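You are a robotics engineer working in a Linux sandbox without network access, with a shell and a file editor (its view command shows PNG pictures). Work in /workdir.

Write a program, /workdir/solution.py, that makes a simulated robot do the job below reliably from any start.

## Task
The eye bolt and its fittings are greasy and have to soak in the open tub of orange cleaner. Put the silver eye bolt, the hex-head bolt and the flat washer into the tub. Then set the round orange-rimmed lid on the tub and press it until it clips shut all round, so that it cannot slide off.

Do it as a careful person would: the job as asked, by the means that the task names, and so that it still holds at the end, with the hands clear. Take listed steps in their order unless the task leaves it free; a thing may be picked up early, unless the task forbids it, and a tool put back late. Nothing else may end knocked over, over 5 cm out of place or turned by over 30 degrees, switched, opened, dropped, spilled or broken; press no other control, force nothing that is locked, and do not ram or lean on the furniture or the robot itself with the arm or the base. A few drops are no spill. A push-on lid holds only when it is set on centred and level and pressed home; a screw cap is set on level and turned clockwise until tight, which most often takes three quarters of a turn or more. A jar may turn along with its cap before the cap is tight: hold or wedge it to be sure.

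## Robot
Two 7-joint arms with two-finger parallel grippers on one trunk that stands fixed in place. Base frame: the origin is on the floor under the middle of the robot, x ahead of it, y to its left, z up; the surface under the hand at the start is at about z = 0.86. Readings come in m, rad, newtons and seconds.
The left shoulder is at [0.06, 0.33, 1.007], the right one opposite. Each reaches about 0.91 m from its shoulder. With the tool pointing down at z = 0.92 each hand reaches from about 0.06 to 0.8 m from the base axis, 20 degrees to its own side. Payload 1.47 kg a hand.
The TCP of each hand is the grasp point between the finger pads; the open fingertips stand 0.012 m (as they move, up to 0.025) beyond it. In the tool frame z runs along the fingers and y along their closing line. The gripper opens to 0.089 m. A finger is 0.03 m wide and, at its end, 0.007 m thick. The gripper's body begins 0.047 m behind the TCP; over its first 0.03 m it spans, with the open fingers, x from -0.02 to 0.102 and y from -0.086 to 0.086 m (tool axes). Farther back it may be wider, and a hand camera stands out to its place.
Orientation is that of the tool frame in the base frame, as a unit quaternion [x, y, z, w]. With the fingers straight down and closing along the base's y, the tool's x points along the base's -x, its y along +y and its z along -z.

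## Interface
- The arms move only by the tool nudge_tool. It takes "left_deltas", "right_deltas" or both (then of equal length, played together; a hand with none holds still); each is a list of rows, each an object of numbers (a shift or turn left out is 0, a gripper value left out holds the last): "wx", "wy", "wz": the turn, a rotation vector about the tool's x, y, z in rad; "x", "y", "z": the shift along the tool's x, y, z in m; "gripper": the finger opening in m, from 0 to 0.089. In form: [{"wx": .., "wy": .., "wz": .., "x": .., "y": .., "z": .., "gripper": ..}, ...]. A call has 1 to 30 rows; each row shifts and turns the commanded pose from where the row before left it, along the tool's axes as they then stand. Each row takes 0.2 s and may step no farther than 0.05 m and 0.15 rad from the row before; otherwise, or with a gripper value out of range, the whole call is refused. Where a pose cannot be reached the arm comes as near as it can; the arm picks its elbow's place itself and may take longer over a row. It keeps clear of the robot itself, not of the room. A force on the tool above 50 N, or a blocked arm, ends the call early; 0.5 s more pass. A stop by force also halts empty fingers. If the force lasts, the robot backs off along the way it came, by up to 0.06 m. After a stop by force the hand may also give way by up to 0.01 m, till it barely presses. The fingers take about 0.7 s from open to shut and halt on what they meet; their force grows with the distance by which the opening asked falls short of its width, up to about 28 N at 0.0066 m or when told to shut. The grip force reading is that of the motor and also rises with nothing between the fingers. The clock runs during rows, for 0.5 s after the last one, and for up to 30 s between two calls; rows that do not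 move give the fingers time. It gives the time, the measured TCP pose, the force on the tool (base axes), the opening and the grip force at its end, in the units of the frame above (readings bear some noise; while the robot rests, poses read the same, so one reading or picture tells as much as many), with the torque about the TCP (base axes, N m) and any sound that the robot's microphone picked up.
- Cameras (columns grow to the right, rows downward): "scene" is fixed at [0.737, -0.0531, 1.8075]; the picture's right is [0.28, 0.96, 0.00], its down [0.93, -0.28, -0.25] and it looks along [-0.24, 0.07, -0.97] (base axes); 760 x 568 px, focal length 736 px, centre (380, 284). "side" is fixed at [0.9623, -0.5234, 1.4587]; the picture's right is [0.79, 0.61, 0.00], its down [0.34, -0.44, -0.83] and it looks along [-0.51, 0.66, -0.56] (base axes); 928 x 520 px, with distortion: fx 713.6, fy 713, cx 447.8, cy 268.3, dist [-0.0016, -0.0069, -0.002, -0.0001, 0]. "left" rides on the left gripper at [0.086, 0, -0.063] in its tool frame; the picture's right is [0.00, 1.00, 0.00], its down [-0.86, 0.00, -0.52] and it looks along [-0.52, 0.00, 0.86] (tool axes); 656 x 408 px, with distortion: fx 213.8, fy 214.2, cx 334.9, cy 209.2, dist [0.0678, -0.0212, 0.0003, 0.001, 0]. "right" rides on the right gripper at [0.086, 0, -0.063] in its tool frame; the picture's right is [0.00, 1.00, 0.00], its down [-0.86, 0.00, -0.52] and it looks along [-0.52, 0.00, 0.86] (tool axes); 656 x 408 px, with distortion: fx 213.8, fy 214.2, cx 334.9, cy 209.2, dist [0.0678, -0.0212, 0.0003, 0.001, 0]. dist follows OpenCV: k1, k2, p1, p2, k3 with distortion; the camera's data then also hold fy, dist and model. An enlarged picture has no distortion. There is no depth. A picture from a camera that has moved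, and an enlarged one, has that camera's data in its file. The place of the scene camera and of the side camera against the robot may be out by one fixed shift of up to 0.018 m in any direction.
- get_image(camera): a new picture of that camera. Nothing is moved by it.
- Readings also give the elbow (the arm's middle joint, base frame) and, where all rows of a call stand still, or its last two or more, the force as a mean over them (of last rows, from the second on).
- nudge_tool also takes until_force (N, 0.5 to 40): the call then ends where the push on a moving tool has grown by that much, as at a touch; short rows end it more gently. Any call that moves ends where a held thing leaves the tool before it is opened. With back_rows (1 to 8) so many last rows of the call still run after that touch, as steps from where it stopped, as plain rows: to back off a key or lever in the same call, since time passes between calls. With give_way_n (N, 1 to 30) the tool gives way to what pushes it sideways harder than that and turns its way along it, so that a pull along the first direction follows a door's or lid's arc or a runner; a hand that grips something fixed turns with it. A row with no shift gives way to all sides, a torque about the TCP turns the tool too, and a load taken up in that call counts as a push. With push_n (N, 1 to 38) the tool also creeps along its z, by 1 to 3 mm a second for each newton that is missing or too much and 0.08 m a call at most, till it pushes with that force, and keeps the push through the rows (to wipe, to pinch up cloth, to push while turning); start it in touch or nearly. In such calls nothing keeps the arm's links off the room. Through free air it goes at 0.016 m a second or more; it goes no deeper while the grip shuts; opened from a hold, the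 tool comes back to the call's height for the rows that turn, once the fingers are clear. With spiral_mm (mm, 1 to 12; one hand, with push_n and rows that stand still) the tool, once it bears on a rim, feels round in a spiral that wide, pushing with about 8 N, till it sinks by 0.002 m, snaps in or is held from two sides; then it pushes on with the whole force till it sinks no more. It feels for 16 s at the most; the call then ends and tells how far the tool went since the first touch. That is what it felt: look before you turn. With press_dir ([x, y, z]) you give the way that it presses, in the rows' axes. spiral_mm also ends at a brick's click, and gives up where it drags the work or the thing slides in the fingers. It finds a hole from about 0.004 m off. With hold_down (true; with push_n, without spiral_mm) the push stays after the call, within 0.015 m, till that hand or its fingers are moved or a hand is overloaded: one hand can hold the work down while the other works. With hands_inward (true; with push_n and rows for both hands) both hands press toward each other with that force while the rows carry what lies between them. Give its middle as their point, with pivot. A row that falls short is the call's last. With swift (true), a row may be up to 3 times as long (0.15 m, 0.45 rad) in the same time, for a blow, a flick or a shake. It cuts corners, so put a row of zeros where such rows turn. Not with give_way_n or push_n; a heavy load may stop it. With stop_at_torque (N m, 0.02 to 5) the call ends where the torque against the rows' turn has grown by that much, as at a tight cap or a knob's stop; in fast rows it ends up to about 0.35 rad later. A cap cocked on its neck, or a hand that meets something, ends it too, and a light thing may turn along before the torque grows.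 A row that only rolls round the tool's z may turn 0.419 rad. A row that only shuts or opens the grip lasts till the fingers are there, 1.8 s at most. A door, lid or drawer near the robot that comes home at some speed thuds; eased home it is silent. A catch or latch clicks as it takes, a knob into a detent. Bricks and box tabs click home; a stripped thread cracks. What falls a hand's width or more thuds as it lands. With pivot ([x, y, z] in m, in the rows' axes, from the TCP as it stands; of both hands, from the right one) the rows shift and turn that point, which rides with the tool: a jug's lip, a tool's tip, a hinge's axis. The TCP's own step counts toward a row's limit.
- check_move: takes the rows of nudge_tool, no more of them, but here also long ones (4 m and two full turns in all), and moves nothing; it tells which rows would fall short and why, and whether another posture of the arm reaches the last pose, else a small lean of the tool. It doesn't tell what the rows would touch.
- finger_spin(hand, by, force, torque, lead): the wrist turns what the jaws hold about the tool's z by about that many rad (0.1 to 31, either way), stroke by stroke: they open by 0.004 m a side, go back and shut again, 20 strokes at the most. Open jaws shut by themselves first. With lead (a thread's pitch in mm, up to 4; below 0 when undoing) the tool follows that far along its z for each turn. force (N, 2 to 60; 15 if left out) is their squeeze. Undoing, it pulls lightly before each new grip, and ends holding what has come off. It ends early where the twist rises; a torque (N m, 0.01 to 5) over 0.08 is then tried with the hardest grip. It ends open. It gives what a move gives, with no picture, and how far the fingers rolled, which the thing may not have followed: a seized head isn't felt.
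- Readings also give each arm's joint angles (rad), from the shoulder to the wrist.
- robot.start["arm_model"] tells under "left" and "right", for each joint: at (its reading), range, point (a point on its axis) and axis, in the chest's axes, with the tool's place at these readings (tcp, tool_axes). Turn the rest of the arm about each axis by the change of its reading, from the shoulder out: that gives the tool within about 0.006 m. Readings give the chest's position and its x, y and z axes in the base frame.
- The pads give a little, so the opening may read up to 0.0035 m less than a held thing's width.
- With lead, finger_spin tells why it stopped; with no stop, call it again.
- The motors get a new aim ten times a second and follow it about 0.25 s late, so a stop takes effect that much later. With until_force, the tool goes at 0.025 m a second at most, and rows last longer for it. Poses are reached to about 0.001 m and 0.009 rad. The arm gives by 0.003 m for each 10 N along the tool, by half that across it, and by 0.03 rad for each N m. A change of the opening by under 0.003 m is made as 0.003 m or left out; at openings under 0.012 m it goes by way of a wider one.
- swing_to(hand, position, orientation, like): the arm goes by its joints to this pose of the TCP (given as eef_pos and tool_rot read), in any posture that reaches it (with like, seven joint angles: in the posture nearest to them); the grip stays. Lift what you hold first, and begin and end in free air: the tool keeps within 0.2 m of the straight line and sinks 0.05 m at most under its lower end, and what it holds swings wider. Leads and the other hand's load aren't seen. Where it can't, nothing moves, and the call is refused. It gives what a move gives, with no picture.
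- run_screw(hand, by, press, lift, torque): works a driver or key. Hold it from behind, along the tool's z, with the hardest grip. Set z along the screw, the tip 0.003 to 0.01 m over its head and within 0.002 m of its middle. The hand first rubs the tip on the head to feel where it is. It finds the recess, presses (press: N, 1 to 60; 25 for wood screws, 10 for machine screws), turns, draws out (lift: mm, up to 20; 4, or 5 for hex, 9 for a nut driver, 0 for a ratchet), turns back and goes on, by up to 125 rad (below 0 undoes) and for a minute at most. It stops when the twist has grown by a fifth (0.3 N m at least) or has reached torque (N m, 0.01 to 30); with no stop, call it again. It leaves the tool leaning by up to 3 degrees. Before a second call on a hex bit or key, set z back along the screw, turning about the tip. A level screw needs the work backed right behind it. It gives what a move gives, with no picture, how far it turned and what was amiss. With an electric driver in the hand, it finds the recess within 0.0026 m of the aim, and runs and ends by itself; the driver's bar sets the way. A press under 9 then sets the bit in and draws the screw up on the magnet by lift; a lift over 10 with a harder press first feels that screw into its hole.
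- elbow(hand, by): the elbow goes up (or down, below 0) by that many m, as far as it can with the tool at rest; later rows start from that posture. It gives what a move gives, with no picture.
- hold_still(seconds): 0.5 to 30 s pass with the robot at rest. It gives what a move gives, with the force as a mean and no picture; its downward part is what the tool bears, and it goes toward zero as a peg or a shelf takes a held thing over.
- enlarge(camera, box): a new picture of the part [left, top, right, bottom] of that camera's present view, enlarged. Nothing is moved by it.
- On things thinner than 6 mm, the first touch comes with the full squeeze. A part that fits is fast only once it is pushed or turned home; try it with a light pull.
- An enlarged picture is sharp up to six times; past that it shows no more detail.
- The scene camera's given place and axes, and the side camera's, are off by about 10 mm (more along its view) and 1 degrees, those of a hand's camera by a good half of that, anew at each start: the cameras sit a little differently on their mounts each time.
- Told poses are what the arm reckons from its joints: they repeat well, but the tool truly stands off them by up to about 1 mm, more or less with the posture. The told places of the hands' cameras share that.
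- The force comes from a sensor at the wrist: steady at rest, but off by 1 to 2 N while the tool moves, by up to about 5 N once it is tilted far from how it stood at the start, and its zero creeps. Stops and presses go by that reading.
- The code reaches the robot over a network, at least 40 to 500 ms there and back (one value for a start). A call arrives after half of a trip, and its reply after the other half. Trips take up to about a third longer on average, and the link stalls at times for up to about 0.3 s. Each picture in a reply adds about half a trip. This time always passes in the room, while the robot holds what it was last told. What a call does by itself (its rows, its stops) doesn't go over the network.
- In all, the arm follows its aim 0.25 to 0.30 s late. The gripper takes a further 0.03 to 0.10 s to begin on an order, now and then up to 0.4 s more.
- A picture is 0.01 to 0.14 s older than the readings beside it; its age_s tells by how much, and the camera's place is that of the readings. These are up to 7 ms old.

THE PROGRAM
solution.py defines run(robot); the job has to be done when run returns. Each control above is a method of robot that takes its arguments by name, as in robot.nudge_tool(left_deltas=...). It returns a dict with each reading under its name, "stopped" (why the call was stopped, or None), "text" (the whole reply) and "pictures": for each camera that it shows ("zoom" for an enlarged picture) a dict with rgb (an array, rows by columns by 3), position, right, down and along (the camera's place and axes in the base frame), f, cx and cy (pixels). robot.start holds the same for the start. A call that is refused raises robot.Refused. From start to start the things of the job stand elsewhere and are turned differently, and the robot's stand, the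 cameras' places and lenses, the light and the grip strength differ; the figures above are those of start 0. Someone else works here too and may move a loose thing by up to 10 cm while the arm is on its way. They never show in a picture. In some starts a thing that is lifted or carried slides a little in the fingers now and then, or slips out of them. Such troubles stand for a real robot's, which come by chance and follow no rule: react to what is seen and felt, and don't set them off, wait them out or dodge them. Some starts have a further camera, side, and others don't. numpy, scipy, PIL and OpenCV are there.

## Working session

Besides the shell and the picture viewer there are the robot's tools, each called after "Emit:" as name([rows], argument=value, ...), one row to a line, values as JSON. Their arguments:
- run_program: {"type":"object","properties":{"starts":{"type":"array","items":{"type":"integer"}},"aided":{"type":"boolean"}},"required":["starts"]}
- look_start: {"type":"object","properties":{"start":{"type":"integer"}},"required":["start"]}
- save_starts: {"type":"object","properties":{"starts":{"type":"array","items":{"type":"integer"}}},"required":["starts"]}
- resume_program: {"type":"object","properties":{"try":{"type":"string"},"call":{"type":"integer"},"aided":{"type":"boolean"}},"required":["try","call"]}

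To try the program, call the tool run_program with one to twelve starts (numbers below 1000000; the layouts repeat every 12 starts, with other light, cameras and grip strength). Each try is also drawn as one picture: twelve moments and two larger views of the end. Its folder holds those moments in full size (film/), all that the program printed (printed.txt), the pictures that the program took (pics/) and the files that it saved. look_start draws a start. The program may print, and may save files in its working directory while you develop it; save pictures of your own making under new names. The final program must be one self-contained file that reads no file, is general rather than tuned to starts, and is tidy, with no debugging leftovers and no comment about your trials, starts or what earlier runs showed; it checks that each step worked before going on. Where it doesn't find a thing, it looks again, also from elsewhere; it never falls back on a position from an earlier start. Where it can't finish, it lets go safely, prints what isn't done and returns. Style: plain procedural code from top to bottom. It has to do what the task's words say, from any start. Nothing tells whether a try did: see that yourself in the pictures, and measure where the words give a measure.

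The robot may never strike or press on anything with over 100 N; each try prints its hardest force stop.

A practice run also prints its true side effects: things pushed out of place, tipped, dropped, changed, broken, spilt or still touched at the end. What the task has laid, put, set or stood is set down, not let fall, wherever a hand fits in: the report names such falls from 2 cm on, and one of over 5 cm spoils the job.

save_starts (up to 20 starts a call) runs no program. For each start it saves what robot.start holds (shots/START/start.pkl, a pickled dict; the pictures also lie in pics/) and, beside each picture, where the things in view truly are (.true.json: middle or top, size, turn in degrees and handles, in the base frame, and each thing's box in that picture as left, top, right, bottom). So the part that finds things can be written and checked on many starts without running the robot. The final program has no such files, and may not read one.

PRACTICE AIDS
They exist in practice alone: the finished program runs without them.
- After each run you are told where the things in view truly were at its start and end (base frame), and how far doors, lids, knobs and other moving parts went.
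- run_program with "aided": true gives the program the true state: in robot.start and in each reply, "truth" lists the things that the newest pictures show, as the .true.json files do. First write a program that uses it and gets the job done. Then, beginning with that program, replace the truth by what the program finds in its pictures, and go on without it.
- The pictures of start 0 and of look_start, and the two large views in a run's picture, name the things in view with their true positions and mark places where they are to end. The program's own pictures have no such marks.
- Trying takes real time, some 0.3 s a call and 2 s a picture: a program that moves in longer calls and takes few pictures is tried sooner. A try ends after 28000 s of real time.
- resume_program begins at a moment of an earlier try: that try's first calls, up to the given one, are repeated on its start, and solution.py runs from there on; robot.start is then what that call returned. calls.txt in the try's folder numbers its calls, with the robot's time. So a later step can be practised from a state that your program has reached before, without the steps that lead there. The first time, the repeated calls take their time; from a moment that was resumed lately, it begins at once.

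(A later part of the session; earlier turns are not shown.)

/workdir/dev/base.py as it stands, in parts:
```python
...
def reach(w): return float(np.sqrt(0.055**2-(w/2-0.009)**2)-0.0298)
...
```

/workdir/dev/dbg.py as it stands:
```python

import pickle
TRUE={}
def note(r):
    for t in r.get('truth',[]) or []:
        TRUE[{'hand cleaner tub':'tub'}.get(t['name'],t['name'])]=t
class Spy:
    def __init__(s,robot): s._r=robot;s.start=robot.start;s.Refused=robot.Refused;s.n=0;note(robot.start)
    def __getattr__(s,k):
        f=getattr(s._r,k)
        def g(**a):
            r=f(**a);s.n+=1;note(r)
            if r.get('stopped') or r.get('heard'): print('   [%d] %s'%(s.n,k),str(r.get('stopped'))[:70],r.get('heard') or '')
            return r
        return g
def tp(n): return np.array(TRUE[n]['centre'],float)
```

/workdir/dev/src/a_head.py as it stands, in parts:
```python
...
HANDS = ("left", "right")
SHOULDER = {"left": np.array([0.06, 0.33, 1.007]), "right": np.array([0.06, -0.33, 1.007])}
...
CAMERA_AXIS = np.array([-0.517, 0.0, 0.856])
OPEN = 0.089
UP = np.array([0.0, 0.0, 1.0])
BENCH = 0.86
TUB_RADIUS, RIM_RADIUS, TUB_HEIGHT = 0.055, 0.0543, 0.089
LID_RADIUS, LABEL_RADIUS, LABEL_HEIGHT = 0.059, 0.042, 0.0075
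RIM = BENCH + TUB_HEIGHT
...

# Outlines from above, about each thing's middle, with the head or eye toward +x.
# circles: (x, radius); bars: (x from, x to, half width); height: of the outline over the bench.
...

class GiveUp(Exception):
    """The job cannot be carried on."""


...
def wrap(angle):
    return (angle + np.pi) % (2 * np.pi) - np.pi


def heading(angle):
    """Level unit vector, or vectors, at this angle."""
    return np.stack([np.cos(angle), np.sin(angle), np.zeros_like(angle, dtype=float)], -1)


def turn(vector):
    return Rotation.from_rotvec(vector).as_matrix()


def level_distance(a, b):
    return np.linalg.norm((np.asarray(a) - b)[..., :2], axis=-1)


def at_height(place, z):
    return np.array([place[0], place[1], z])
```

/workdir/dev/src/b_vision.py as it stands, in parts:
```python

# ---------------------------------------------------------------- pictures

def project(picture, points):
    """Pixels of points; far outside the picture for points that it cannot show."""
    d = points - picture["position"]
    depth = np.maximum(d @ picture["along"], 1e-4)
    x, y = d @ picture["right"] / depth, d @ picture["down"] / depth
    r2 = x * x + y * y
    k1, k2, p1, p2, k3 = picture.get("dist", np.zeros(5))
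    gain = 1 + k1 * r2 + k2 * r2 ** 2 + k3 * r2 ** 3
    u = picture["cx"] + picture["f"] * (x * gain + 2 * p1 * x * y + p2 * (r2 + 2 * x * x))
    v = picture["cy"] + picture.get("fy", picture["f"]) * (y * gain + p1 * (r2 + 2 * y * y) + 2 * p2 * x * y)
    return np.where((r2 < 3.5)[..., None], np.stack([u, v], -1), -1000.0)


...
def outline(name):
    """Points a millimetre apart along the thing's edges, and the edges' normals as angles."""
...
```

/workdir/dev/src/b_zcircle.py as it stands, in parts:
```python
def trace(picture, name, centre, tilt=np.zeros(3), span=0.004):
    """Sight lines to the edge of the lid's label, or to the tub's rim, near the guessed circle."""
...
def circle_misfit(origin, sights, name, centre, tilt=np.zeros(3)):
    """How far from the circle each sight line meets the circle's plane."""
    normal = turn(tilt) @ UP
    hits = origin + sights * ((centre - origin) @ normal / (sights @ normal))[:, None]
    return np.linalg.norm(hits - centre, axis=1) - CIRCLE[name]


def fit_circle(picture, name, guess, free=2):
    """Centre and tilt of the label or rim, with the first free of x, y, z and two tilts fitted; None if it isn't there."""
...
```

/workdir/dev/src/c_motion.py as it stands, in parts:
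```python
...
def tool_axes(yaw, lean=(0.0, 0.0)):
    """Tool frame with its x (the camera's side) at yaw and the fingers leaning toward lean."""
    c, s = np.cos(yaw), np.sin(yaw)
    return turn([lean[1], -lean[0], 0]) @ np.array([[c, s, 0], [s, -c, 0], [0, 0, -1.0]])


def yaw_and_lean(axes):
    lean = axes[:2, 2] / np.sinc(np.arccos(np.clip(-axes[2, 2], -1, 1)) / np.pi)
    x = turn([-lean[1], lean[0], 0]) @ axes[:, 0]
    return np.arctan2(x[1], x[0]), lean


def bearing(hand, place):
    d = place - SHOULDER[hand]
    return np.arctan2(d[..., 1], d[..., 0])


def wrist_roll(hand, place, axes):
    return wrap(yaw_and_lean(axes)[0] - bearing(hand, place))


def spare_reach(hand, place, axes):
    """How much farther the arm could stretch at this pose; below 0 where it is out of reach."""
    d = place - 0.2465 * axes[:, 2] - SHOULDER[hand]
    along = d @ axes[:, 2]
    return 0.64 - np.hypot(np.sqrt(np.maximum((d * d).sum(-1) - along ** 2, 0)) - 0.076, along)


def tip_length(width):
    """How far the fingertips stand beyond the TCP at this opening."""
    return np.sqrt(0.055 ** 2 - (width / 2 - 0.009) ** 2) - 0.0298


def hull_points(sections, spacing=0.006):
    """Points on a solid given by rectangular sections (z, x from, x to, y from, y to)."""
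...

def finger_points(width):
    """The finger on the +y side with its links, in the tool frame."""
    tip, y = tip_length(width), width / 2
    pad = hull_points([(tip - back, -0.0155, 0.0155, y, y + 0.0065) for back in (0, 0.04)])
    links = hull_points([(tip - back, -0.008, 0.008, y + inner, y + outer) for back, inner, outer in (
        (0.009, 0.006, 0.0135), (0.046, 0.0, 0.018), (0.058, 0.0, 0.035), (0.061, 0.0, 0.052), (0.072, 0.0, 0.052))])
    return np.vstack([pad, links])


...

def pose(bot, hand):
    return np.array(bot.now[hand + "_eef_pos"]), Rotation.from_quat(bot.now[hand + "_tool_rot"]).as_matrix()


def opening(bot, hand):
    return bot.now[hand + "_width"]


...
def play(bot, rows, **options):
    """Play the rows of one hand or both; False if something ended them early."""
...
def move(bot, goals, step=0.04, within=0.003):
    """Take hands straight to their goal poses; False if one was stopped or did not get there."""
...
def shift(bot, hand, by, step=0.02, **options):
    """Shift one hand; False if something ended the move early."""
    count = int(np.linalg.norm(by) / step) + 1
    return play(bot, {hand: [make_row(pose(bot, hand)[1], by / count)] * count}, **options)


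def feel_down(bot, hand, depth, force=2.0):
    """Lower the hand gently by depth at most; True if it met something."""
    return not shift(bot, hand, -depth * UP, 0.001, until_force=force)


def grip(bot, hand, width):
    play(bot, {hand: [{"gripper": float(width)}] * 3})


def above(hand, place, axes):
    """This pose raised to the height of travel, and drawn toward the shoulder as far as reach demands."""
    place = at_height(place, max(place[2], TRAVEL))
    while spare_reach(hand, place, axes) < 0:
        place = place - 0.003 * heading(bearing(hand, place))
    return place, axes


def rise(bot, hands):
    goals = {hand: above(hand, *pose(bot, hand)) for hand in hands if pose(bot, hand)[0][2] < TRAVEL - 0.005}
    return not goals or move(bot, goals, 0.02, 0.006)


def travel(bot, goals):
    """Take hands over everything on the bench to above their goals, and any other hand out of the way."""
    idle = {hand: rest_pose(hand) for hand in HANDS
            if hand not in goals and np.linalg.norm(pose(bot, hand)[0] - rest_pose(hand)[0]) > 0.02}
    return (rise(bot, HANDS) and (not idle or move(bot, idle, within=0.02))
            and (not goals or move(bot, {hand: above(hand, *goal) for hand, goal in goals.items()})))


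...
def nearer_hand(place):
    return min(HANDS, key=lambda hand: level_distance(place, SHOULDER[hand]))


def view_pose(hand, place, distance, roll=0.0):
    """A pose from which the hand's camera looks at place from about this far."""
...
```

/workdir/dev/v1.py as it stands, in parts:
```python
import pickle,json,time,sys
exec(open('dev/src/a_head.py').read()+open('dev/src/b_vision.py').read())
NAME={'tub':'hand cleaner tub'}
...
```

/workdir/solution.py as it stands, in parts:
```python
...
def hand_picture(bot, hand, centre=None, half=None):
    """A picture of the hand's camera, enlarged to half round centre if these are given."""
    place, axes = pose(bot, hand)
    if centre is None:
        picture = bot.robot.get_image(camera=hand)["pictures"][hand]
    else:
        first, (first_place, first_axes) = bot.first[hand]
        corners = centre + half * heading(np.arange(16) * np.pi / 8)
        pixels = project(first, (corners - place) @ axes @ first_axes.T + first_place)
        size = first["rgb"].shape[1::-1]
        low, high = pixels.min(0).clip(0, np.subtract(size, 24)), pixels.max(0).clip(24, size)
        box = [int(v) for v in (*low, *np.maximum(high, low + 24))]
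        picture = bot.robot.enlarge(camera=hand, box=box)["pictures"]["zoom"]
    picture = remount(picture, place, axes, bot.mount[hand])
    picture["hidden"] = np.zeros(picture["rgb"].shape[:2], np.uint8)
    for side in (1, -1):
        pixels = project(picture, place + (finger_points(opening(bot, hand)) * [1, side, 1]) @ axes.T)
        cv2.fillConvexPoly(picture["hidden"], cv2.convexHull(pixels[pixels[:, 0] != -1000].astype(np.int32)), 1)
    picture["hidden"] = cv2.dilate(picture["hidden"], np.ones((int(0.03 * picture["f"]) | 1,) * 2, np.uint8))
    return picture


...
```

```bash
cd /workdir; python - <<'E'
s=open('dev/src/a_head.py').read()
a=s.index('# Outlines from above');b=s.index('class GiveUp')
s=s[:a]+'''# Outlines from above, about each thing's middle, with the head or the eye toward +x.
# circles: (x, radius); bars: (x from, x to, half width); height: of the outline over the bench;
# size: half the length; score: the least that a close picture must reach.
THINGS = {
    "eye bolt": dict(circles=[(0.0265, 0.016), (0.0265, 0.008)], bars=[(-0.0425, 0.012, 0.004)],
                     height=0.004, size=0.043, score=1.0),
    "bolt": dict(circles=[], bars=[(-0.029, 0.022, 0.005), (0.022, 0.029, 0.0095)],
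                 height=0.007, size=0.03, score=0.95),
    "washer": dict(circles=[(0.0, 0.012), (0.0, 0.0064)], bars=[], height=0.002, size=0.012, score=1.2),
    "lid": dict(circles=[(0.0, LID_RADIUS), (0.0, LABEL_RADIUS)], bars=[], height=LABEL_HEIGHT, size=0.059, score=0.7),
    "tub": dict(circles=[(0.0, TUB_RADIUS)], bars=[], height=TUB_HEIGHT, size=0.055, score=0.5),
}

# at: where along its x a part is pinched; width: its width there; opening: that of the fingers round it.
PARTS = {
    "eye bolt": dict(at=-0.011, width=0.008, opening=0.03),
    "bolt": dict(at=-0.005, width=0.01, opening=0.032),
    "washer": dict(at=0.0, width=0.024, opening=0.04),
}

# The lid is squeezed between the two fingers of one hand (the fork) and one fingertip of the other (the thumb).
FORK_OPENING, THUMB_OPENING = 0.055, 0.04
SQUEEZE = 7.0
SEAT_HEIGHT = 0.003                                 # of the label over the rim when the lid sits on the tub


'''+s[b:]
open('dev/src/a_head.py','w').write(s)

s=open('dev/src/c_motion.py').read()
a=s.index('def finger_points');b=s.index('def pose(')
s=s[:a]+'''def hand_pieces(width):
    """Points on the two fingers, the body and the camera, in the tool frame."""
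    tip, y = tip_length(width), width / 2
    pad = hull_points([(tip - back, -0.0155, 0.0155, y, y + 0.0065) for back in (0, 0.04)])
    links = hull_points([(tip - back, -0.008, 0.008, y + inner, y + outer) for back, inner, outer in (
        (0.009, 0.006, 0.0135), (0.046, 0.0, 0.018), (0.058, 0.0, 0.035), (0.061, 0.0, 0.052), (0.072, 0.0, 0.052))])
    body = hull_points([(-0.047, -0.025, 0.025, -0.052, 0.052), (-0.08, -0.037, 0.037, -0.052, 0.052),
                        (-0.085, -0.06, 0.045, -0.052, 0.052), (-0.13, -0.06, 0.05, -0.052, 0.052),
                        (-0.25, -0.05, 0.05, -0.05, 0.05)], 0.012)
    camera = hull_points([(z, 0.072, 0.111, -0.022, 0.022) for z in (-0.06, -0.11)], 0.012)
    finger = np.vstack([pad, links])
    return finger, finger * [1, -1, 1], body, camera


def hand_points(width):
    return np.vstack(hand_pieces(width))


def room_from_tub(points, tub):
    """The least distance of points from the tub, taken as solid."""
    return np.maximum(level_distance(points, tub) - TUB_RADIUS, points[..., 2] - RIM).min(-1)


'''+s[b:]
open('dev/src/c_motion.py','w').write(s)
E
cat > dev/src/d_look.py <<'E'

# ---------------------------------------------------------------- looking

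def hand_picture(bot, hand, centre=None, half=None, covers=()):
    """A picture of the hand's camera, enlarged to half round centre if these are given.

    Its camera data are corrected by the calibration. What the hands hide, and any further
    sets of points in covers, is marked as hidden.
    """
    place, axes = pose(bot, hand)
    if centre is None:
        picture = bot.robot.get_image(camera=hand)["pictures"][hand]
    else:
        first, (first_place, first_axes) = bot.first[hand]
        border = centre + half * heading(np.arange(16) * np.pi / 8)
        pixels = project(first, (border - place) @ axes @ first_axes.T + first_place)
        size = first["rgb"].shape[1::-1]
        low, high = pixels.min(0).clip(0, np.subtract(size, 24)), pixels.max(0).clip(24, size)
        box = [int(v) for v in (*low, *np.maximum(high, low + 24))]
        picture = bot.robot.enlarge(camera=hand, box=box)["pictures"]["zoom"]
    mount = bot.mount.get(hand, np.zeros(6))
    rotation = axes @ turn(mount[3:]) @ axes.T
    picture = {**picture, "position": picture["position"] + axes @ mount[:3],
               **{key: rotation @ picture[key] for key in ("right", "down", "along")}}
    for each in HANDS:
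        at, frame = pose(bot, each)
        covers = [*covers, *(at + piece @ frame.T for piece in hand_pieces(opening(bot, each))[:2 if each == hand else 4])]
    hidden = np.zeros(picture["rgb"].shape[:2], np.uint8)
    for points in covers:
        pixels = project(picture, points)
        pixels = pixels[pixels[:, 0] != NOWHERE]
        if len(pixels):
            cv2.fillConvexPoly(hidden, cv2.convexHull(pixels.astype(np.int32)), 1)
    picture["hidden"] = cv2.dilate(hidden, np.ones((int(0.03 * picture["f"]) | 1,) * 2, np.uint8))
    return picture


def close_look(bot, hand, name, near, base=BENCH, covers=()):
    """The thing's place and angle if an enlarged picture shows it within 0.03 m of near, else None."""
    thing = THINGS[name]
    picture = hand_picture(bot, hand, at_height(near, base + thing["height"]), thing["size"] + 0.03, covers)
    for score, place, angle in match(picture, name, near, 0.03, 0.0007 if name in PARTS else 0.001, base)[:1]:
        if score < thing["score"]:
            return None
        if name in PARTS:
            return SimpleNamespace(place=place, angle=angle)
        circle = fit_circle(picture, name, place, 5 if name == "lid" else 3)
        if circle and abs(circle[0][2] - place[2]) < 0.025:
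            return SimpleNamespace(place=circle[0], tilt=circle[1], picture=picture)
    return None


def look(bot, hand, name, near):
    """Look for a thing from where the hand is: first at near, then round about. None if it isn't seen."""
    seen = close_look(bot, hand, name, near)
    if not seen:
        for score, place, _ in match(hand_picture(bot, hand), name, near, 0.18, 0.0012)[:2]:
            if not seen and score > 0.7 * THINGS[name]["score"]:
                seen = close_look(bot, hand, name, place)
    if seen:
        bot.places[name] = seen.place
    return seen


def guesses(bot, name, hands_busy):
    """Places worth a close look, with the distance to look from: the last known, the fixed cameras' best, a sweep."""
    if name in bot.places:
        yield bot.places[name], 0.24
    if not hands_busy:
        travel(bot, {})
    middle, half = (bot.places["tub"], 0.4) if "tub" in bot.places else (np.array([0.5, 0.0, BENCH]), 0.75)
    for camera in ("scene", "side"):
        if camera in bot.robot.start["pictures"]:
            picture = bot.robot.get_image(camera=camera)["pictures"][camera]
            for score, place, _ in match(picture, name, middle, half, 0.0014 if name in PARTS else 0.002):
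                if score > 0.7 * THINGS[name]["score"]:
                    yield place, 0.24
    sweep = [np.array([x, y, BENCH]) for x in (0.35, 0.55, 0.75) for y in np.arange(-0.6, 0.61, 0.2)]
    for place in sorted(sweep, key=lambda p: level_distance(p, middle)):
        if level_distance(place, middle) < half:
            yield place, 0.32


def find(bot, name, hand=None):
    """Search till a hand's camera shows the thing from close by. With hand, only that hand is moved."""
    for place, distance in guesses(bot, name, hand is not None):
        viewer = hand or nearer_hand(place)
        if place[0] > 0.15 and level_distance(place, SHOULDER[viewer]) < 0.95:
            place = at_height(place, BENCH + THINGS[name]["height"])
            seen = travel(bot, {viewer: view_pose(viewer, place, distance)}) and look(bot, viewer, name, place)
            if seen:
                return seen
    raise GiveUp(f"the {name} was not found")


def fit_mount(views):
    """The shift and turn of a hand's camera on its mount that make all views show one and the same level label."""
    def misfit(values):
        errors = [circle_misfit(origin + axes @ values[:3], sights @ (axes @ turn(values[3:6]) @ axes.T).T, "lid", values[6:])
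                  for origin, sights, axes, _ in views]
        priors = np.r_[values[:3] / 0.03, values[3:6] / 0.06, (values[8] - BENCH - LABEL_HEIGHT) / 0.001]
        return np.r_[1000 * np.concatenate(errors), priors]

    fit = least_squares(misfit, np.r_[np.zeros(6), views[0][3]], loss="soft_l1", f_scale=0.2, x_scale=0.001)
    return fit.x[:6] if np.percentile(np.abs(fit.fun), 92) < 0.5 else None


def calibrate(bot, hand):
    """Find how the hand's camera truly sits, from several views of the lid's label."""
    for _ in range(3):
        views = []
        for distance, roll in ((0.24, 0.0), (0.3, 0.7), (0.24, 1.4), (0.3, -0.7), (0.24, -1.4)):
            lid = bot.places["lid"]
            seen = travel(bot, {hand: view_pose(hand, lid, distance, roll)}) and look(bot, hand, "lid", lid)
            if seen:
                sights = trace(seen.picture, "lid", seen.place, seen.tilt, 0.002)
                views.append((seen.picture["position"], sights, pose(bot, hand)[1], seen.place))
        mount = fit_mount(views) if len(views) >= 4 else None
        if mount is not None:
            bot.mount[hand] = mount
            return
        find(bot, "lid")
    raise GiveUp(f"the {hand} camera could not be calibrated")

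E
sed -i 's/, -1000.0)/, NOWHERE)/' dev/src/b_vision.py; sed -i 's/^OPEN = 0.089/OPEN = 0.089\nNOWHERE = -1000.0                                   # pixel coordinate of what a camera cannot show/' dev/src/a_head.py
cat > dev/src/e_parts.py <<'E'

# ---------------------------------------------------------------- the three parts

def pinch_pose(name, seen, yaw, lean):
    """The pose with the open fingertips on the bench on both sides of the part.

    A leaning finger comes down to the bench with one corner only, so that corner is put by the part.
    """
    axes = tool_axes(yaw, lean * heading(yaw))
    corner = axes @ [-0.0155 if lean >= 0 else 0.0155, 0, tip_length(PARTS[name]["opening"])]
    inset = min(0.0155, THINGS[name]["height"] / np.tan(2 * abs(lean) + 1e-6))
    pinch = at_height(seen.place, BENCH) + PARTS[name]["at"] * heading(seen.angle)
    return pinch - (inset if lean >= 0 else -inset) * heading(yaw) - corner, axes


def plan_pinch(bot, name, seen, tried):
    """The easiest hand, yaw and lean to pinch the part with, unlike those that were tried in vain."""
    tub, points = bot.places["tub"], hand_points(PARTS[name]["opening"])
    best, least = None, np.inf
    for hand, skew, lean in product(HANDS, np.radians(np.arange(0, 360, 10)), np.radians(np.arange(-45, 46, 5))):
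        yaw, askew = seen.angle + skew, abs(wrap(2 * skew)) / 2 if THINGS[name]["bars"] else 0
        place, axes = pinch_pose(name, seen, yaw, lean)
        roll = abs(wrist_roll(hand, place, axes))
        if askew > 0.55 or roll > MOST_ROLL or spare_reach(hand, place + 0.01 * UP, axes) < 0.003:
            continue
        cost = (abs(lean) + 2 * askew + 0.1 * roll ** 2 + 4 * max(level_distance(tub, SHOULDER[hand]) - 0.69, 0)
                + sum(0.5 for other, angle in tried if other == hand and abs(wrap(angle - yaw)) < 0.3))
        if cost < least:
            way = np.linspace(place, above(hand, place, axes)[0], 6)
            room = room_from_tub(way[:, None] + points @ axes.T, tub).min()
            cost += 30 * max(0.015 - room, 0)
            if room > 0.003 and cost < least:
                best, least = (hand, yaw, lean), cost
    if best is None:
        raise GiveUp(f"no hand can get at the {name}")
    return best


def part_points(name, seen):
    """Points on the part as it lies on the bench."""
    x, y, _ = outline(name)
    edge = np.stack([x, y, 0 * x], -1)[::3] @ turn(seen.angle * UP).T
    return np.vstack([edge + at_height(seen.place, z) for z in (BENCH, BENCH + 2 * THINGS[name]["height"])])


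def holds(bot, hand, name):
    return abs(opening(bot, hand) - PARTS[name]["width"]) < 0.004


def pick(bot, name, tried):
    """Pinch the part and lift it. Gives the hand and the part's points in its tool frame, or None."""
    part, seen = PARTS[name], find(bot, name)
    hand, yaw, lean = plan_pinch(bot, name, seen, tried)
    place, axes = pinch_pose(name, seen, yaw, lean)
    hover = above(hand, place, axes)[0]
    hover = place + (hover - place) * 0.055 / (hover - place)[2]
    grip(bot, hand, 0.06)
    if not (travel(bot, {hand: (place, axes)}) and move(bot, {hand: (hover, axes)}, 0.02)):
        tried.append((hand, yaw))
        return None
    planned, seen = seen, look(bot, hand, name, seen.place)
    if not seen or level_distance(seen.place, planned.place) > 0.01:
        return None
    tried.append((hand, yaw))
    place = pinch_pose(name, seen, yaw, lean)[0]
    grip(bot, hand, part["opening"])
    if not (shift(bot, hand, place + 0.025 * UP - pose(bot, hand)[0], 0.01)
            and move(bot, {hand: (place + 0.02 * UP, axes)}, 0.01, 0.001)
            and feel_down(bot, hand, 0.028) and pose(bot, hand)[0][2] - place[2] < 0.003):
        return None
    shift(bot, hand, (0.0002 + tip_length(part["width"]) - tip_length(part["opening"])) * UP)
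    play(bot, {hand: [{"gripper": float(width)} for width in np.linspace(part["opening"], part["width"] - 0.008, 6).clip(0)]})
    if THINGS[name]["bars"]:
        pinch = seen.place + part["at"] * heading(seen.angle)
        seen.angle += wrap(2 * (yaw - seen.angle)) / 2
        seen.place = pinch - part["at"] * heading(seen.angle)
    held = (part_points(name, seen) - place) @ axes
    if holds(bot, hand, name) and shift(bot, hand, 0.008 * UP, 0.004) and rise(bot, [hand]) and holds(bot, hand, name):
        return hand, held
    if pose(bot, hand)[0][2] < place[2] + 0.01:
        grip(bot, hand, part["opening"])
    return None


def plan_drop(bot, hand, name, held):
    """The pose that brings the part deepest into the tub, beside what is in it, and the height to enter from."""
    tub, outward = bot.places["tub"], bearing(hand, bot.places["tub"])
    points = hand_points(PARTS[name]["width"] + 0.006)
    points = np.vstack([held, points[points[:, 2] > -0.1]])
    ticks = np.arange(-0.032, 0.033, 0.004)
    offsets = np.array([(x, y, 0) for x in ticks for y in ticks if np.hypot(x, y) < 0.033])
    best, least = None, np.inf
    for roll, lean in product(np.radians(np.arange(-90, 91, 15)), np.radians(np.arange(0, 56, 5))):
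        axes = tool_axes(outward + roll, lean * heading(outward))
        middle = axes @ held.mean(0)
        solid = points @ axes.T
        tcp = at_height(tub - middle, 0) + offsets
        entry = RIM + 0.014 - solid[:, 2].min()
        reachable = spare_reach(hand, tcp + entry * UP, axes) > 0.003
        if not reachable.any():
            continue
        tcp = tcp[reachable]
        radius = level_distance(tcp[:, None] + solid, tub)
        ground = np.interp(radius, [0.042, 0.0485, 0.0486], [BENCH + 0.005, RIM, RIM + 0.004])
        tcp[:, 2] = (ground - solid[:, 2]).max(1)
        cost = tcp[:, 2] + middle[2] + 0.002 * abs(roll) + 0.01 * lean + 0.05 * level_distance(tcp + middle, tub)
        if len(bot.in_tub):
            gaps = cKDTree(bot.in_tub).query((tcp[:, None] + solid[:len(held) // 2] - tub)[..., :2])[0].min(1)
            cost += 0.012 * (1 - gaps / 0.004).clip(0)
        if cost.min() < least:
            best, least = (tcp[cost.argmin()], axes, entry), cost.min()
    if best is None or (best[0] + held @ best[1].T)[:, 2].mean() > RIM - 0.02:
        raise GiveUp(f"the {hand} hand cannot reach into the tub")
    return best


def drop(bot, hand, name, held):
    """Lower the held part into the tub and let go of it there; False if it is lost on the way."""
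    for _ in range(6):
        tub = bot.places["tub"]
        place, axes, entry = plan_drop(bot, hand, name, held)
        arrived = travel(bot, {hand: (place, axes)}) and move(bot, {hand: (at_height(place, entry), axes)}, 0.02, 0.0015)
        if not holds(bot, hand, name):
            return False
        seen = arrived and (look(bot, hand, "tub", tub) or find(bot, "tub", hand))
        if not seen or level_distance(pose(bot, hand)[0], place) > 0.003 or level_distance(seen.place, tub) > 0.004:
            continue
        place = place + at_height(seen.place - tub, 0)
        if move(bot, {hand: (at_height(place, entry), axes)}, 0.01, 0.0015):
            shift(bot, hand, (place[2] - entry) * UP, 0.003, until_force=3.0)
        if not holds(bot, hand, name):
            shift(bot, hand, (entry - pose(bot, hand)[0][2]) * UP, 0.01)
            return False
        deep = pose(bot, hand)[0][2] < place[2] + 0.012
        if deep:
            shift(bot, hand, 0.0005 * UP)
            grip(bot, hand, PARTS[name]["width"] + 0.006)
            bot.in_tub = np.vstack([bot.in_tub, (place + held @ axes.T - seen.place)[:, :2]])
        shift(bot, hand, (entry - pose(bot, hand)[0][2]) * UP, 0.01)
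        if deep:
            return True
    raise GiveUp(f"the {name} would not go into the tub")


def put_in_tub(bot, name):
    tried = []
    for _ in range(8):
        taken = pick(bot, name, tried)
        if taken:
            tried.clear()
            done = drop(bot, taken[0], name, taken[1])
        rise(bot, HANDS)
        for hand in HANDS:
            if opening(bot, hand) < OPEN - 0.005:
                grip(bot, hand, OPEN)
        if taken and done:
            return
    raise GiveUp(f"the {name} could not be picked up")

E
sed -i 's/^OPEN = 0.089/OPEN = 0.089\nMOST_ROLL = 2.55                                    # of the wrist, from the camera facing away from the shoulder/' dev/src/a_head.py
cat > dev/dbg2.py <<'E'

def _r(x):
    if isinstance(x,np.ndarray): return np.round(x,4).tolist() if x.size<10 else '..'
    if isinstance(x,(float,np.floating)): return round(float(x),3)
    if isinstance(x,(tuple,list)): return [_r(v) for v in x]
    if isinstance(x,SimpleNamespace): return {k:_r(v) for k,v in vars(x).items() if k!='picture'}
    if isinstance(x,dict): return {k:_r(v) for k,v in x.items()}
    return x
def spy(name,show=lambda a,r:_r(r)):
    f=globals()[name]
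    def g(*a,**k):
        r=f(*a,**k);s=show(a,r)
        if s is not None: print(name,s)
        return r
    globals()[name]=g
LAST={}
_match=match
def match(*a,**k):
    r=_match(*a,**k);LAST['score']=[round(x[0],2) for x in r[:2] if x[0]>-1];return r
def _cl(a,r):
    n=a[2];t=TRUE.get(n)
    if not r: return '%s %s MISS %s true %s'%(a[1][0],n,LAST['score'],t and t['centre'])
    if n=='lid' and a[1] not in a[0].mount: return None
    return '%s %s %s %s err %s %s'%(a[1][0],n,LAST['score'],_r(r.place),t and np.round(1e3*(r.place-tp(n)),1)[:2],np.degrees(r.tilt[:2]).round(1) if n=='lid' else '')
spy('close_look',_cl)
spy('fit_mount');spy('plan_pinch')
spy('plan_drop',lambda a,r:(_r(r[0]),_r(np.degrees(yaw_and_lean(r[1])[0])),_r(np.degrees(np.linalg.norm(yaw_and_lean(r[1])[1]))),'part z',_r((r[0]+a[3]@r[1].T)[:,2].mean())))
spy('pick',lambda a,r:(r and (r[0],opening(a[0],r[0])),a[0].now['time'],a[0].robot.n))
spy('drop',lambda a,r:(r,TRUE.get(a[2],{}).get('centre'),a[0].now['time'],a[0].robot.n))
spy('feel_down',lambda a,r:(a[1],r,_r(pose(a[0],a[1])[0]),'tip z %.4f'%(pose(a[0],a[1])[0]+hand_points(opening(a[0],a[1]))@pose(a[0],a[1])[1].T)[:,2].min()))
spy('move',lambda a,r:None if r else ('FAILED',{h:(_r(g[0]),_r(pose(a[0],h)[0]),a[0].now[h+'_joint angles']) for h,g in a[1].items()}))
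E
cat > dev/t_parts.py <<'E'
def run(robot):
    robot=Spy(robot)
    bot=SimpleNamespace(robot=robot,now=robot.start,mount={},places={},in_tub=np.zeros((0,2)))
    bot.first={h:(robot.start['pictures'][h],pose(bot,h)) for h in HANDS}
    find(bot,'tub');find(bot,'lid')
    for h in HANDS: calibrate(bot,h)
    find(bot,'tub')
    for n in PARTS: put_in_tub(bot,n)
    travel(bot,{})
    print('calls',robot.n)
E
cat dev/src/[a-e]_*.py dev/dbg.py dev/dbg2.py dev/t_parts.py > solution.py; python -c "
import solution"
```

```text
(no output)
```

Emit:
run_program(starts=[0,1], aided=true)

```text
start 0: the program ran to its end; ended at 287 s after 136 calls; force stops 0; side effects: none; picture: runs/017_start0/film.png
truly, at the start (base frame, m): eye bolt middle [0.707, 0.071, 0.864], turned -135.0 degrees; hand cleaner tub middle [0.764, -0.056, 0.905], turned -135.0 degrees; bolt middle [0.622, -0.014, 0.869], turned -135.0 degrees; washer middle [0.785, 0.135, 0.861], turned -135.0 degrees; lid middle [0.622, -0.184, 0.865], turned -135.0 degrees
truly, at the end (base frame, m): eye bolt middle [0.763, -0.058, 0.868], turned 150.0 degrees; hand cleaner tub middle [0.764, -0.056, 0.905], turned -135.0 degrees; bolt middle [0.775, -0.056, 0.875], turned -167.0 degrees; washer middle [0.766, -0.03, 0.865], turned 148.0 degrees; bench scale tare button middle [0.487, -0.494, 0.879], slid to -0.0 (shut 0.0, open 0.002); bench scale middle [0.587, -0.516, 0.869], turned -135.0 degrees
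truly, parts that move: bench scale tare button slides from 0 (shut) to 2 (open) mm: -0 at the start, -0 to -0 on the way, -0 at the end
close_look r tub [1.05, 0.39] [0.7661, -0.0559, 0.9565] err [2.1 0.1] 
close_look r lid MISS [1.34, -0.16] true [0.622, -0.184, 0.865]
close_look r lid MISS [1.34] true [0.622, -0.184, 0.865]
close_look l lid MISS [1.37, -0.11] true [0.622, -0.184, 0.865]
fit_mount [-0.0112, -0.0006, 0.007, -0.0003, -0.0028, -0.0031]
fit_mount [-0.0065, -0.0021, 0.0065, -0.01, -0.0014, 0.0034]
close_look r tub [1.43] [0.7635, -0.0563, 0.9476] err [-0.5 -0.3] 
close_look l eye bolt [1.44, 0.33] [0.7073, 0.0681, 0.864] err [ 0.3 -2.9] 
plan_pinch ['left', 0.838, 0.0]
close_look l eye bolt [1.43] [0.7095, 0.071, 0.864] err [2.5 0. ] 
   [53] nudge_tool stopped in row 22 (left hand): the force on the tool changed by as muc 
feel_down ('left', True, [0.7021, 0.0628, 0.885], 'tip z 0.8600')
pick (('left', 0.0077), 117.4, 57)
plan_drop ([0.7449, -0.0439, 0.9339], -28.772, 25.0, 'part z', 0.923)
close_look l tub [0.71] [0.7638, -0.0568, 0.9481] err [-0.2 -0.8] 
drop (True, [0.762, -0.056, 0.868], 138.4, 66)
close_look r bolt [1.39, 0.34] [0.6236, -0.0157, 0.867] err [ 1.6 -1.7] 
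plan_pinch ['right', 0.838, 0.0]
close_look r bolt [1.02] [0.6244, -0.0142, 0.867] err [ 2.4 -0.2] 
   [80] nudge_tool stopped in row 24 (right hand): the force on the tool changed by as mu 
feel_down ('right', True, [0.6218, -0.0179, 0.8843], 'tip z 0.8594')
pick (('right', 0.0096), 179.2, 84)
plan_drop ([0.7677, -0.0573, 0.924], 21.216, 20.0, 'part z', 0.91)
close_look r tub [0.54] [0.7631, -0.0561, 0.9477] err [-0.9 -0.1] 
drop (True, [0.775, -0.056, 0.875], 198.2, 92)
close_look l washer [1.72, 0.1] [0.7853, 0.1341, 0.862] err [ 0.3 -0.9] 
plan_pinch ['left', 5.934, 0.262]
close_look l washer [1.68] [0.7854, 0.1342, 0.862] err [ 0.4 -0.8] 
   [106] nudge_tool stopped in row 24 (left hand): the force on the tool changed by as muc 
feel_down ('left', True, [0.7891, 0.1335, 0.8873], 'tip z 0.8600')
pick (None, 234.6, 109)
close_look l washer [1.72] [0.7848, 0.1308, 0.862] err [ 0.8 -0.2] 
plan_pinch ['left', 0.0, 0.262]
close_look l washer [1.65] [0.7849, 0.1309, 0.862] err [ 0.9 -0.1] 
   [121] nudge_tool stopped in row 25 (left hand): the force on the tool changed by as muc 
feel_down ('left', True, [0.7905, 0.131, 0.8872], 'tip z 0.8599')
pick (('left', 0.0233), 263.4, 125)
plan_drop ([0.762, -0.0515, 0.9318], -28.772, 30.0, 'part z', 0.906)
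close_look l tub [0.68] [0.7638, -0.0565, 0.9482] err [-0.2 -0.5] 
drop (True, [0.766, -0.03, 0.865], 279.4, 133)
calls 136

start 1: the program crashed; ended at 134 s after 76 calls; force stops 0; side effects: none; picture: runs/017_start1/film.png
truly, at the start (base frame, m): eye bolt middle [0.35, 0.45, 0.864], turned -90.0 degrees; hand cleaner tub middle [0.48, 0.4, 0.905], turned -90.0 degrees; bolt middle [0.35, 0.33, 0.869], turned -90.0 degrees; washer middle [0.36, 0.55, 0.861], turned -90.0 degrees; lid middle [0.47, 0.21, 0.865], turned -90.0 degrees; bench scale tare button middle [0.594, -0.105, 0.879], slid to -0.0 (shut 0.0, open 0.002); bench scale middle [0.68, -0.05, 0.869], turned -90.0 degrees; route card middle [0.62, 0.18, 0.86], turned -87.0 degrees
truly, at the end (base frame, m): eye bolt middle [0.35, 0.45, 0.864], turned -90.0 degrees; hand cleaner tub middle [0.48, 0.4, 0.905], turned -90.0 degrees; bolt middle [0.35, 0.33, 0.869], turned -90.0 degrees; washer middle [0.36, 0.55, 0.861], turned -90.0 degrees; lid middle [0.47, 0.21, 0.865], turned -90.0 degrees; route card middle [0.62, 0.18, 0.86], turned -87.0 degrees; brass valve body middle [0.633, 0.338, 0.905], turned -90.0 degrees; brass valve body middle [0.633, 0.426, 0.905], turned -90.0 degrees; rubber stamp middle [0.8, 0.18, 0.895], turned -90.0 degrees; small sample tray middle [0.68, 0.47, 0.874], turned -90.0 degrees; brass valve body middle [0.633, 0.514, 0.905], turned -90.0 degrees; bench scale middle [0.68, -0.05, 0.869], turned -90.0 degrees; bench scale tare button middle [0.594, -0.105, 0.879], slid to -0.0 (shut 0.0, open 0.002); socket middle [0.48, 0.6, 0.874], turned -90.0 degrees; brass valve body middle [0.723, 0.514, 0.905], turned -90.0 degrees; brass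 valve body middle [0.633, 0.602, 0.905], turned -90.0 degrees
truly, parts that move: bench scale tare button slides from 0 (shut) to 2 (open) mm: -0 at the start, -0 to -0 on the way, -0 at the end
close_look l tub [1.24] [0.4826, 0.4029, 0.9473] err [2.6 2.9] 
close_look l lid MISS [1.4, -0.07] true [0.47, 0.21, 0.865]
close_look l lid MISS [1.41] true [0.47, 0.21, 0.865]
fit_mount [-0.0045, 0.0, -0.0005, -0.0107, 0.003, -0.0002]
close_look r lid MISS [1.38, -0.04] true [0.47, 0.21, 0.865]
close_look r lid MISS [1.38] true [0.47, 0.21, 0.865]
close_look r lid MISS [1.44, -0.13] true [0.47, 0.21, 0.865]
close_look r lid MISS [1.45] true [0.47, 0.21, 0.865]
close_look l lid [1.35, -0.09] [0.4698, 0.2102, 0.8655] err [-0.2  0.2] [-0.3  0.5]
close_look r lid MISS [1.38, -0.05] true [0.47, 0.21, 0.865]
close_look r lid MISS [1.38] true [0.47, 0.21, 0.865]
close_look r lid MISS [1.44, -0.13] true [0.47, 0.21, 0.865]
close_look r lid MISS [1.45] true [0.47, 0.21, 0.865]
close_look l lid [1.35, -0.1] [0.4698, 0.2099, 0.8655] err [-0.2 -0.1] [-0.3  0.5]
close_look r lid MISS [1.38, -0.05] true [0.47, 0.21, 0.865]
close_look r lid MISS [1.38] true [0.47, 0.21, 0.865]
close_look r lid MISS [1.45, -0.13] true [0.47, 0.21, 0.865]
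close_look r lid MISS [1.45] true [0.47, 0.21, 0.865]
close_look l lid [1.35, -0.1] [0.4704, 0.2102, 0.8658] err [0.4 0.2] [-0.5  0.5]
Traceback (most recent call last):
  File "solution.py", line 771, in run
    for h in HANDS: calibrate(bot,h)
                    ~~~~~~~~~^^^^^^^
  File "solution.py", line 558, in calibrate
    raise GiveUp(f"the {hand} camera could not be calibrated")
<run_path>.GiveUp: the right camera could not be calibrated
```

```bash
cd /workdir; cat > dev/v4.py <<'E'
import pickle,json,time,sys,glob
exec(''.join(open(f).read() for f in sorted(glob.glob('dev/src/[a-d]_*.py'))))
np.set_printoptions(precision=2,suppress=True,linewidth=160)
_ls=least_squares
def least_squares(*a,**k):
    f=_ls(*a,**k);print('   ',len(f.fun),f.x*1e3,np.percentile(np.abs(f.fun),[50,70,90]),f.nfev,f.status);return f
for run in sys.argv[1:]:
    D=pickle.load(open(f'runs/{run}/data.pkl','rb'))
    for d in D[:5]:
        if d['n']=='lid':
            t=np.array(d['true']['centre']);m=match(d['pic'],'lid',t,0.03,0.001)[0]
            print(fit_circle(d['pic'],'lid',m[1],5))
E
python dev/v4.py 016_start0
cat > dev/t_wash.py <<'E'
def run(robot):
    robot=Spy(robot)
    bot=SimpleNamespace(robot=robot,now=robot.start,mount={},places={},in_tub=np.zeros((0,2)))
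    h='left';note(robot.get_image(camera='left'))
    for lean,inset,up in [(15,3.5,1.2),(15,3.5,0),(15,2,0.5),(15,0.5,0.5),(15,-1,0.5),(15,5,0.5),(30,2,0.5),(30,0.5,0.5),(30,3.5,0.5),(30,-1,0.5),(40,1,0.5),(40,2.5,0.5),(15,2,1.2),(15,2,1.8)]:
        shift(bot,h,0.012*UP);grip(bot,h,0.04)
        w=at_height(tp('washer'),BENCH);yaw=-0.26
        axes=tool_axes(yaw,np.radians(lean)*heading(yaw))
        place=w-inset/1e3*heading(yaw)-axes@[-0.0155,0,tip_length(0.04)]
        move(bot,{h:(place+0.012*UP,axes)},0.01,0.001);move(bot,{h:(place+0.005*UP,axes)},0.01,0.001)
        shift(bot,h,-0.01*UP,0.001,until_force=2.0)
        z=pose(bot,h)[0][2]-place[2]
        shift(bot,h,up/1e3*UP)
        play(bot,{h:[{'gripper':float(x)} for x in np.linspace(0.04,0.016,6)]})
        w1=opening(bot,h);F=bot.now[h+'_contact_force'];z1=pose(bot,h)[0][2]-place[2]
        shift(bot,h,0.008*UP,0.004)
        print(lean,inset,up,'touch %.1f %.1f'%(z*1e3,z1*1e3),w1,F,opening(bot,h),tp('washer'),TRUE['washer']['tilt'])
        shift(bot,h,-0.0075*UP,0.004);grip(bot,h,0.04)
E
cat dev/src/[a-e]_*.py dev/dbg.py dev/t_wash.py | sed "s/if r.get('stopped') or r.get('heard')/if r.get('heard')/" > solution.py
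```

```text
    120 [ 614.65 -192.11  874.44    0.34   -0.37] [0.03 0.04 0.06] 14 2
    120 [ 614.67 -192.09  874.4     0.31   -1.08] [0.01 0.01 0.09] 4 4
    120 [ 614.66 -192.1   874.42    0.02   -0.85] [0.   0.01 0.1 ] 4 4
(array([ 0.61, -0.19,  0.87]), array([ 0., -0.,  0.]))
    105 [ 622.47 -193.28  877.16    0.01    0.59] [0.02 0.04 0.06] 14 2
    120 [ 622.48 -193.27  877.08    1.5    -1.04] [0.01 0.02 0.09] 4 3
    120 [ 622.48 -193.27  877.08    1.28   -0.59] [0.   0.01 0.1 ] 4 4
(array([ 0.62, -0.19,  0.88]), array([ 0., -0.,  0.]))
    106 [ 631.47 -192.65  902.79  415.7   -72.51] [0.37 0.55 1.81] 28 2
    111 [ 631.49 -192.46  902.07  397.73  -66.92] [0.29 0.94 2.52] 15 2
    102 [ 631.65 -192.13  901.55  378.2   -46.04] [0.19 0.71 1.8 ] 22 2
None
    120 [ 631.85 -183.44  877.07    2.2    -3.38] [0.03 0.04 0.06] 15 4
    120 [ 631.85 -183.45  877.04    2.54   -2.87] [0.   0.01 0.1 ] 4 4
    120 [ 631.85 -183.45  877.03    2.49   -2.64] [0.  0.  0.1] 3 2
(array([ 0.63, -0.18,  0.88]), array([ 0., -0.,  0.]))
    120 [ 630.69 -175.69  874.4     2.71    2.63] [0.03 0.04 0.06] 15 3
    120 [ 630.69 -175.7   874.37    2.12    2.7 ] [0.01 0.01 0.1 ] 4 3
    120 [ 630.69 -175.7   874.37    1.98    2.68] [0.  0.  0.1] 3 2
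(array([ 0.63, -0.18,  0.87]), array([0., 0., 0.]))
```

Emit:
resume_program(try="017_start0", call=106, aided=true)

```text
start 0: the program ran to its end; ended at 443 s after 151 calls; force stops 0; side effects: none; picture: runs/018_start0/film.png
truly, at the start (base frame, m): eye bolt middle [0.707, 0.071, 0.864], turned -135.0 degrees; hand cleaner tub middle [0.764, -0.056, 0.905], turned -135.0 degrees; bolt middle [0.622, -0.014, 0.869], turned -135.0 degrees; washer middle [0.785, 0.135, 0.861], turned -135.0 degrees; lid middle [0.622, -0.184, 0.865], turned -135.0 degrees
truly, at the end (base frame, m): eye bolt middle [0.763, -0.058, 0.868], turned 150.0 degrees; hand cleaner tub middle [0.764, -0.056, 0.905], turned -135.0 degrees; bolt middle [0.775, -0.056, 0.875], turned -167.0 degrees; washer middle [0.788, 0.15, 0.861], turned -123.0 degrees; socket middle [0.905, 0.085, 0.874], turned -135.0 degrees; small sample tray middle [0.955, -0.148, 0.874], turned -135.0 degrees; bench scale tare button middle [0.487, -0.494, 0.879], slid to -0.0 (shut 0.0, open 0.002); lid middle [0.622, -0.184, 0.865], turned -135.0 degrees; bench scale middle [0.587, -0.516, 0.869], turned -135.0 degrees
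truly, parts that move: bench scale tare button slides from 0 (shut) to 2 (open) mm: -0 at the start, -0 to -0 on the way, -0 at the end
15 3.5 1.2 touch 0.1 3.3 0.0161 [0.0, 0.3, 2.0] 0.0163 [0.786 0.135 0.861] 0
15 3.5 0 touch 0.0 1.1 0.024 [0.7, 0.3, 2.0] 0.024 [0.785 0.136 0.868] 0
15 2 0.5 touch 0.1 1.0 0.024 [0.1, 0.2, 1.2] 0.024 [0.786 0.136 0.869] 0
15 0.5 0.5 touch 0.1 1.4 0.024 [-0.4, 0.1, 1.7] 0.024 [0.785 0.136 0.868] 0
15 -1 0.5 touch 0.0 1.2 0.0228 [0.2, 0.2, 1.7] 0.0161 [0.784 0.142 0.861] 0
15 5 0.5 touch 0.2 3.4 0.0156 [-0.6, 0.3, 3.0] 0.0156 [0.786 0.151 0.861] 0
30 2 0.5 touch -0.2 1.8 0.0233 [0.3, 0.2, 1.7] 0.0233 [0.787 0.151 0.869] 2
30 0.5 0.5 touch -0.1 1.4 0.0233 [-0.1, 0.7, 2.1] 0.0233 [0.788 0.15  0.868] 2
30 3.5 0.5 touch -0.2 1.0 0.0233 [0.1, 0.4, 1.6] 0.0233 [0.788 0.15  0.869] 0
30 -1 0.5 touch -0.1 1.0 0.0233 [0.3, 0.1, 2.0] 0.0233 [0.788 0.15  0.868] 0
40 1 0.5 touch -0.3 0.9 0.0233 [0.0, 0.1, 1.8] 0.0233 [0.787 0.15  0.868] 0
40 2.5 0.5 touch -0.3 0.6 0.0233 [0.2, -0.1, -0.4] 0.0233 [0.787 0.149 0.869] 0
15 2 1.2 touch 0.1 1.4 0.0233 [0.2, -0.1, -0.3] 0.0233 [0.788 0.15  0.869] 1
15 2 1.8 touch 0.2 2.2 0.0228 [0.4, -0.2, -0.4] 0.0228 [0.788 0.15  0.869] 0
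```

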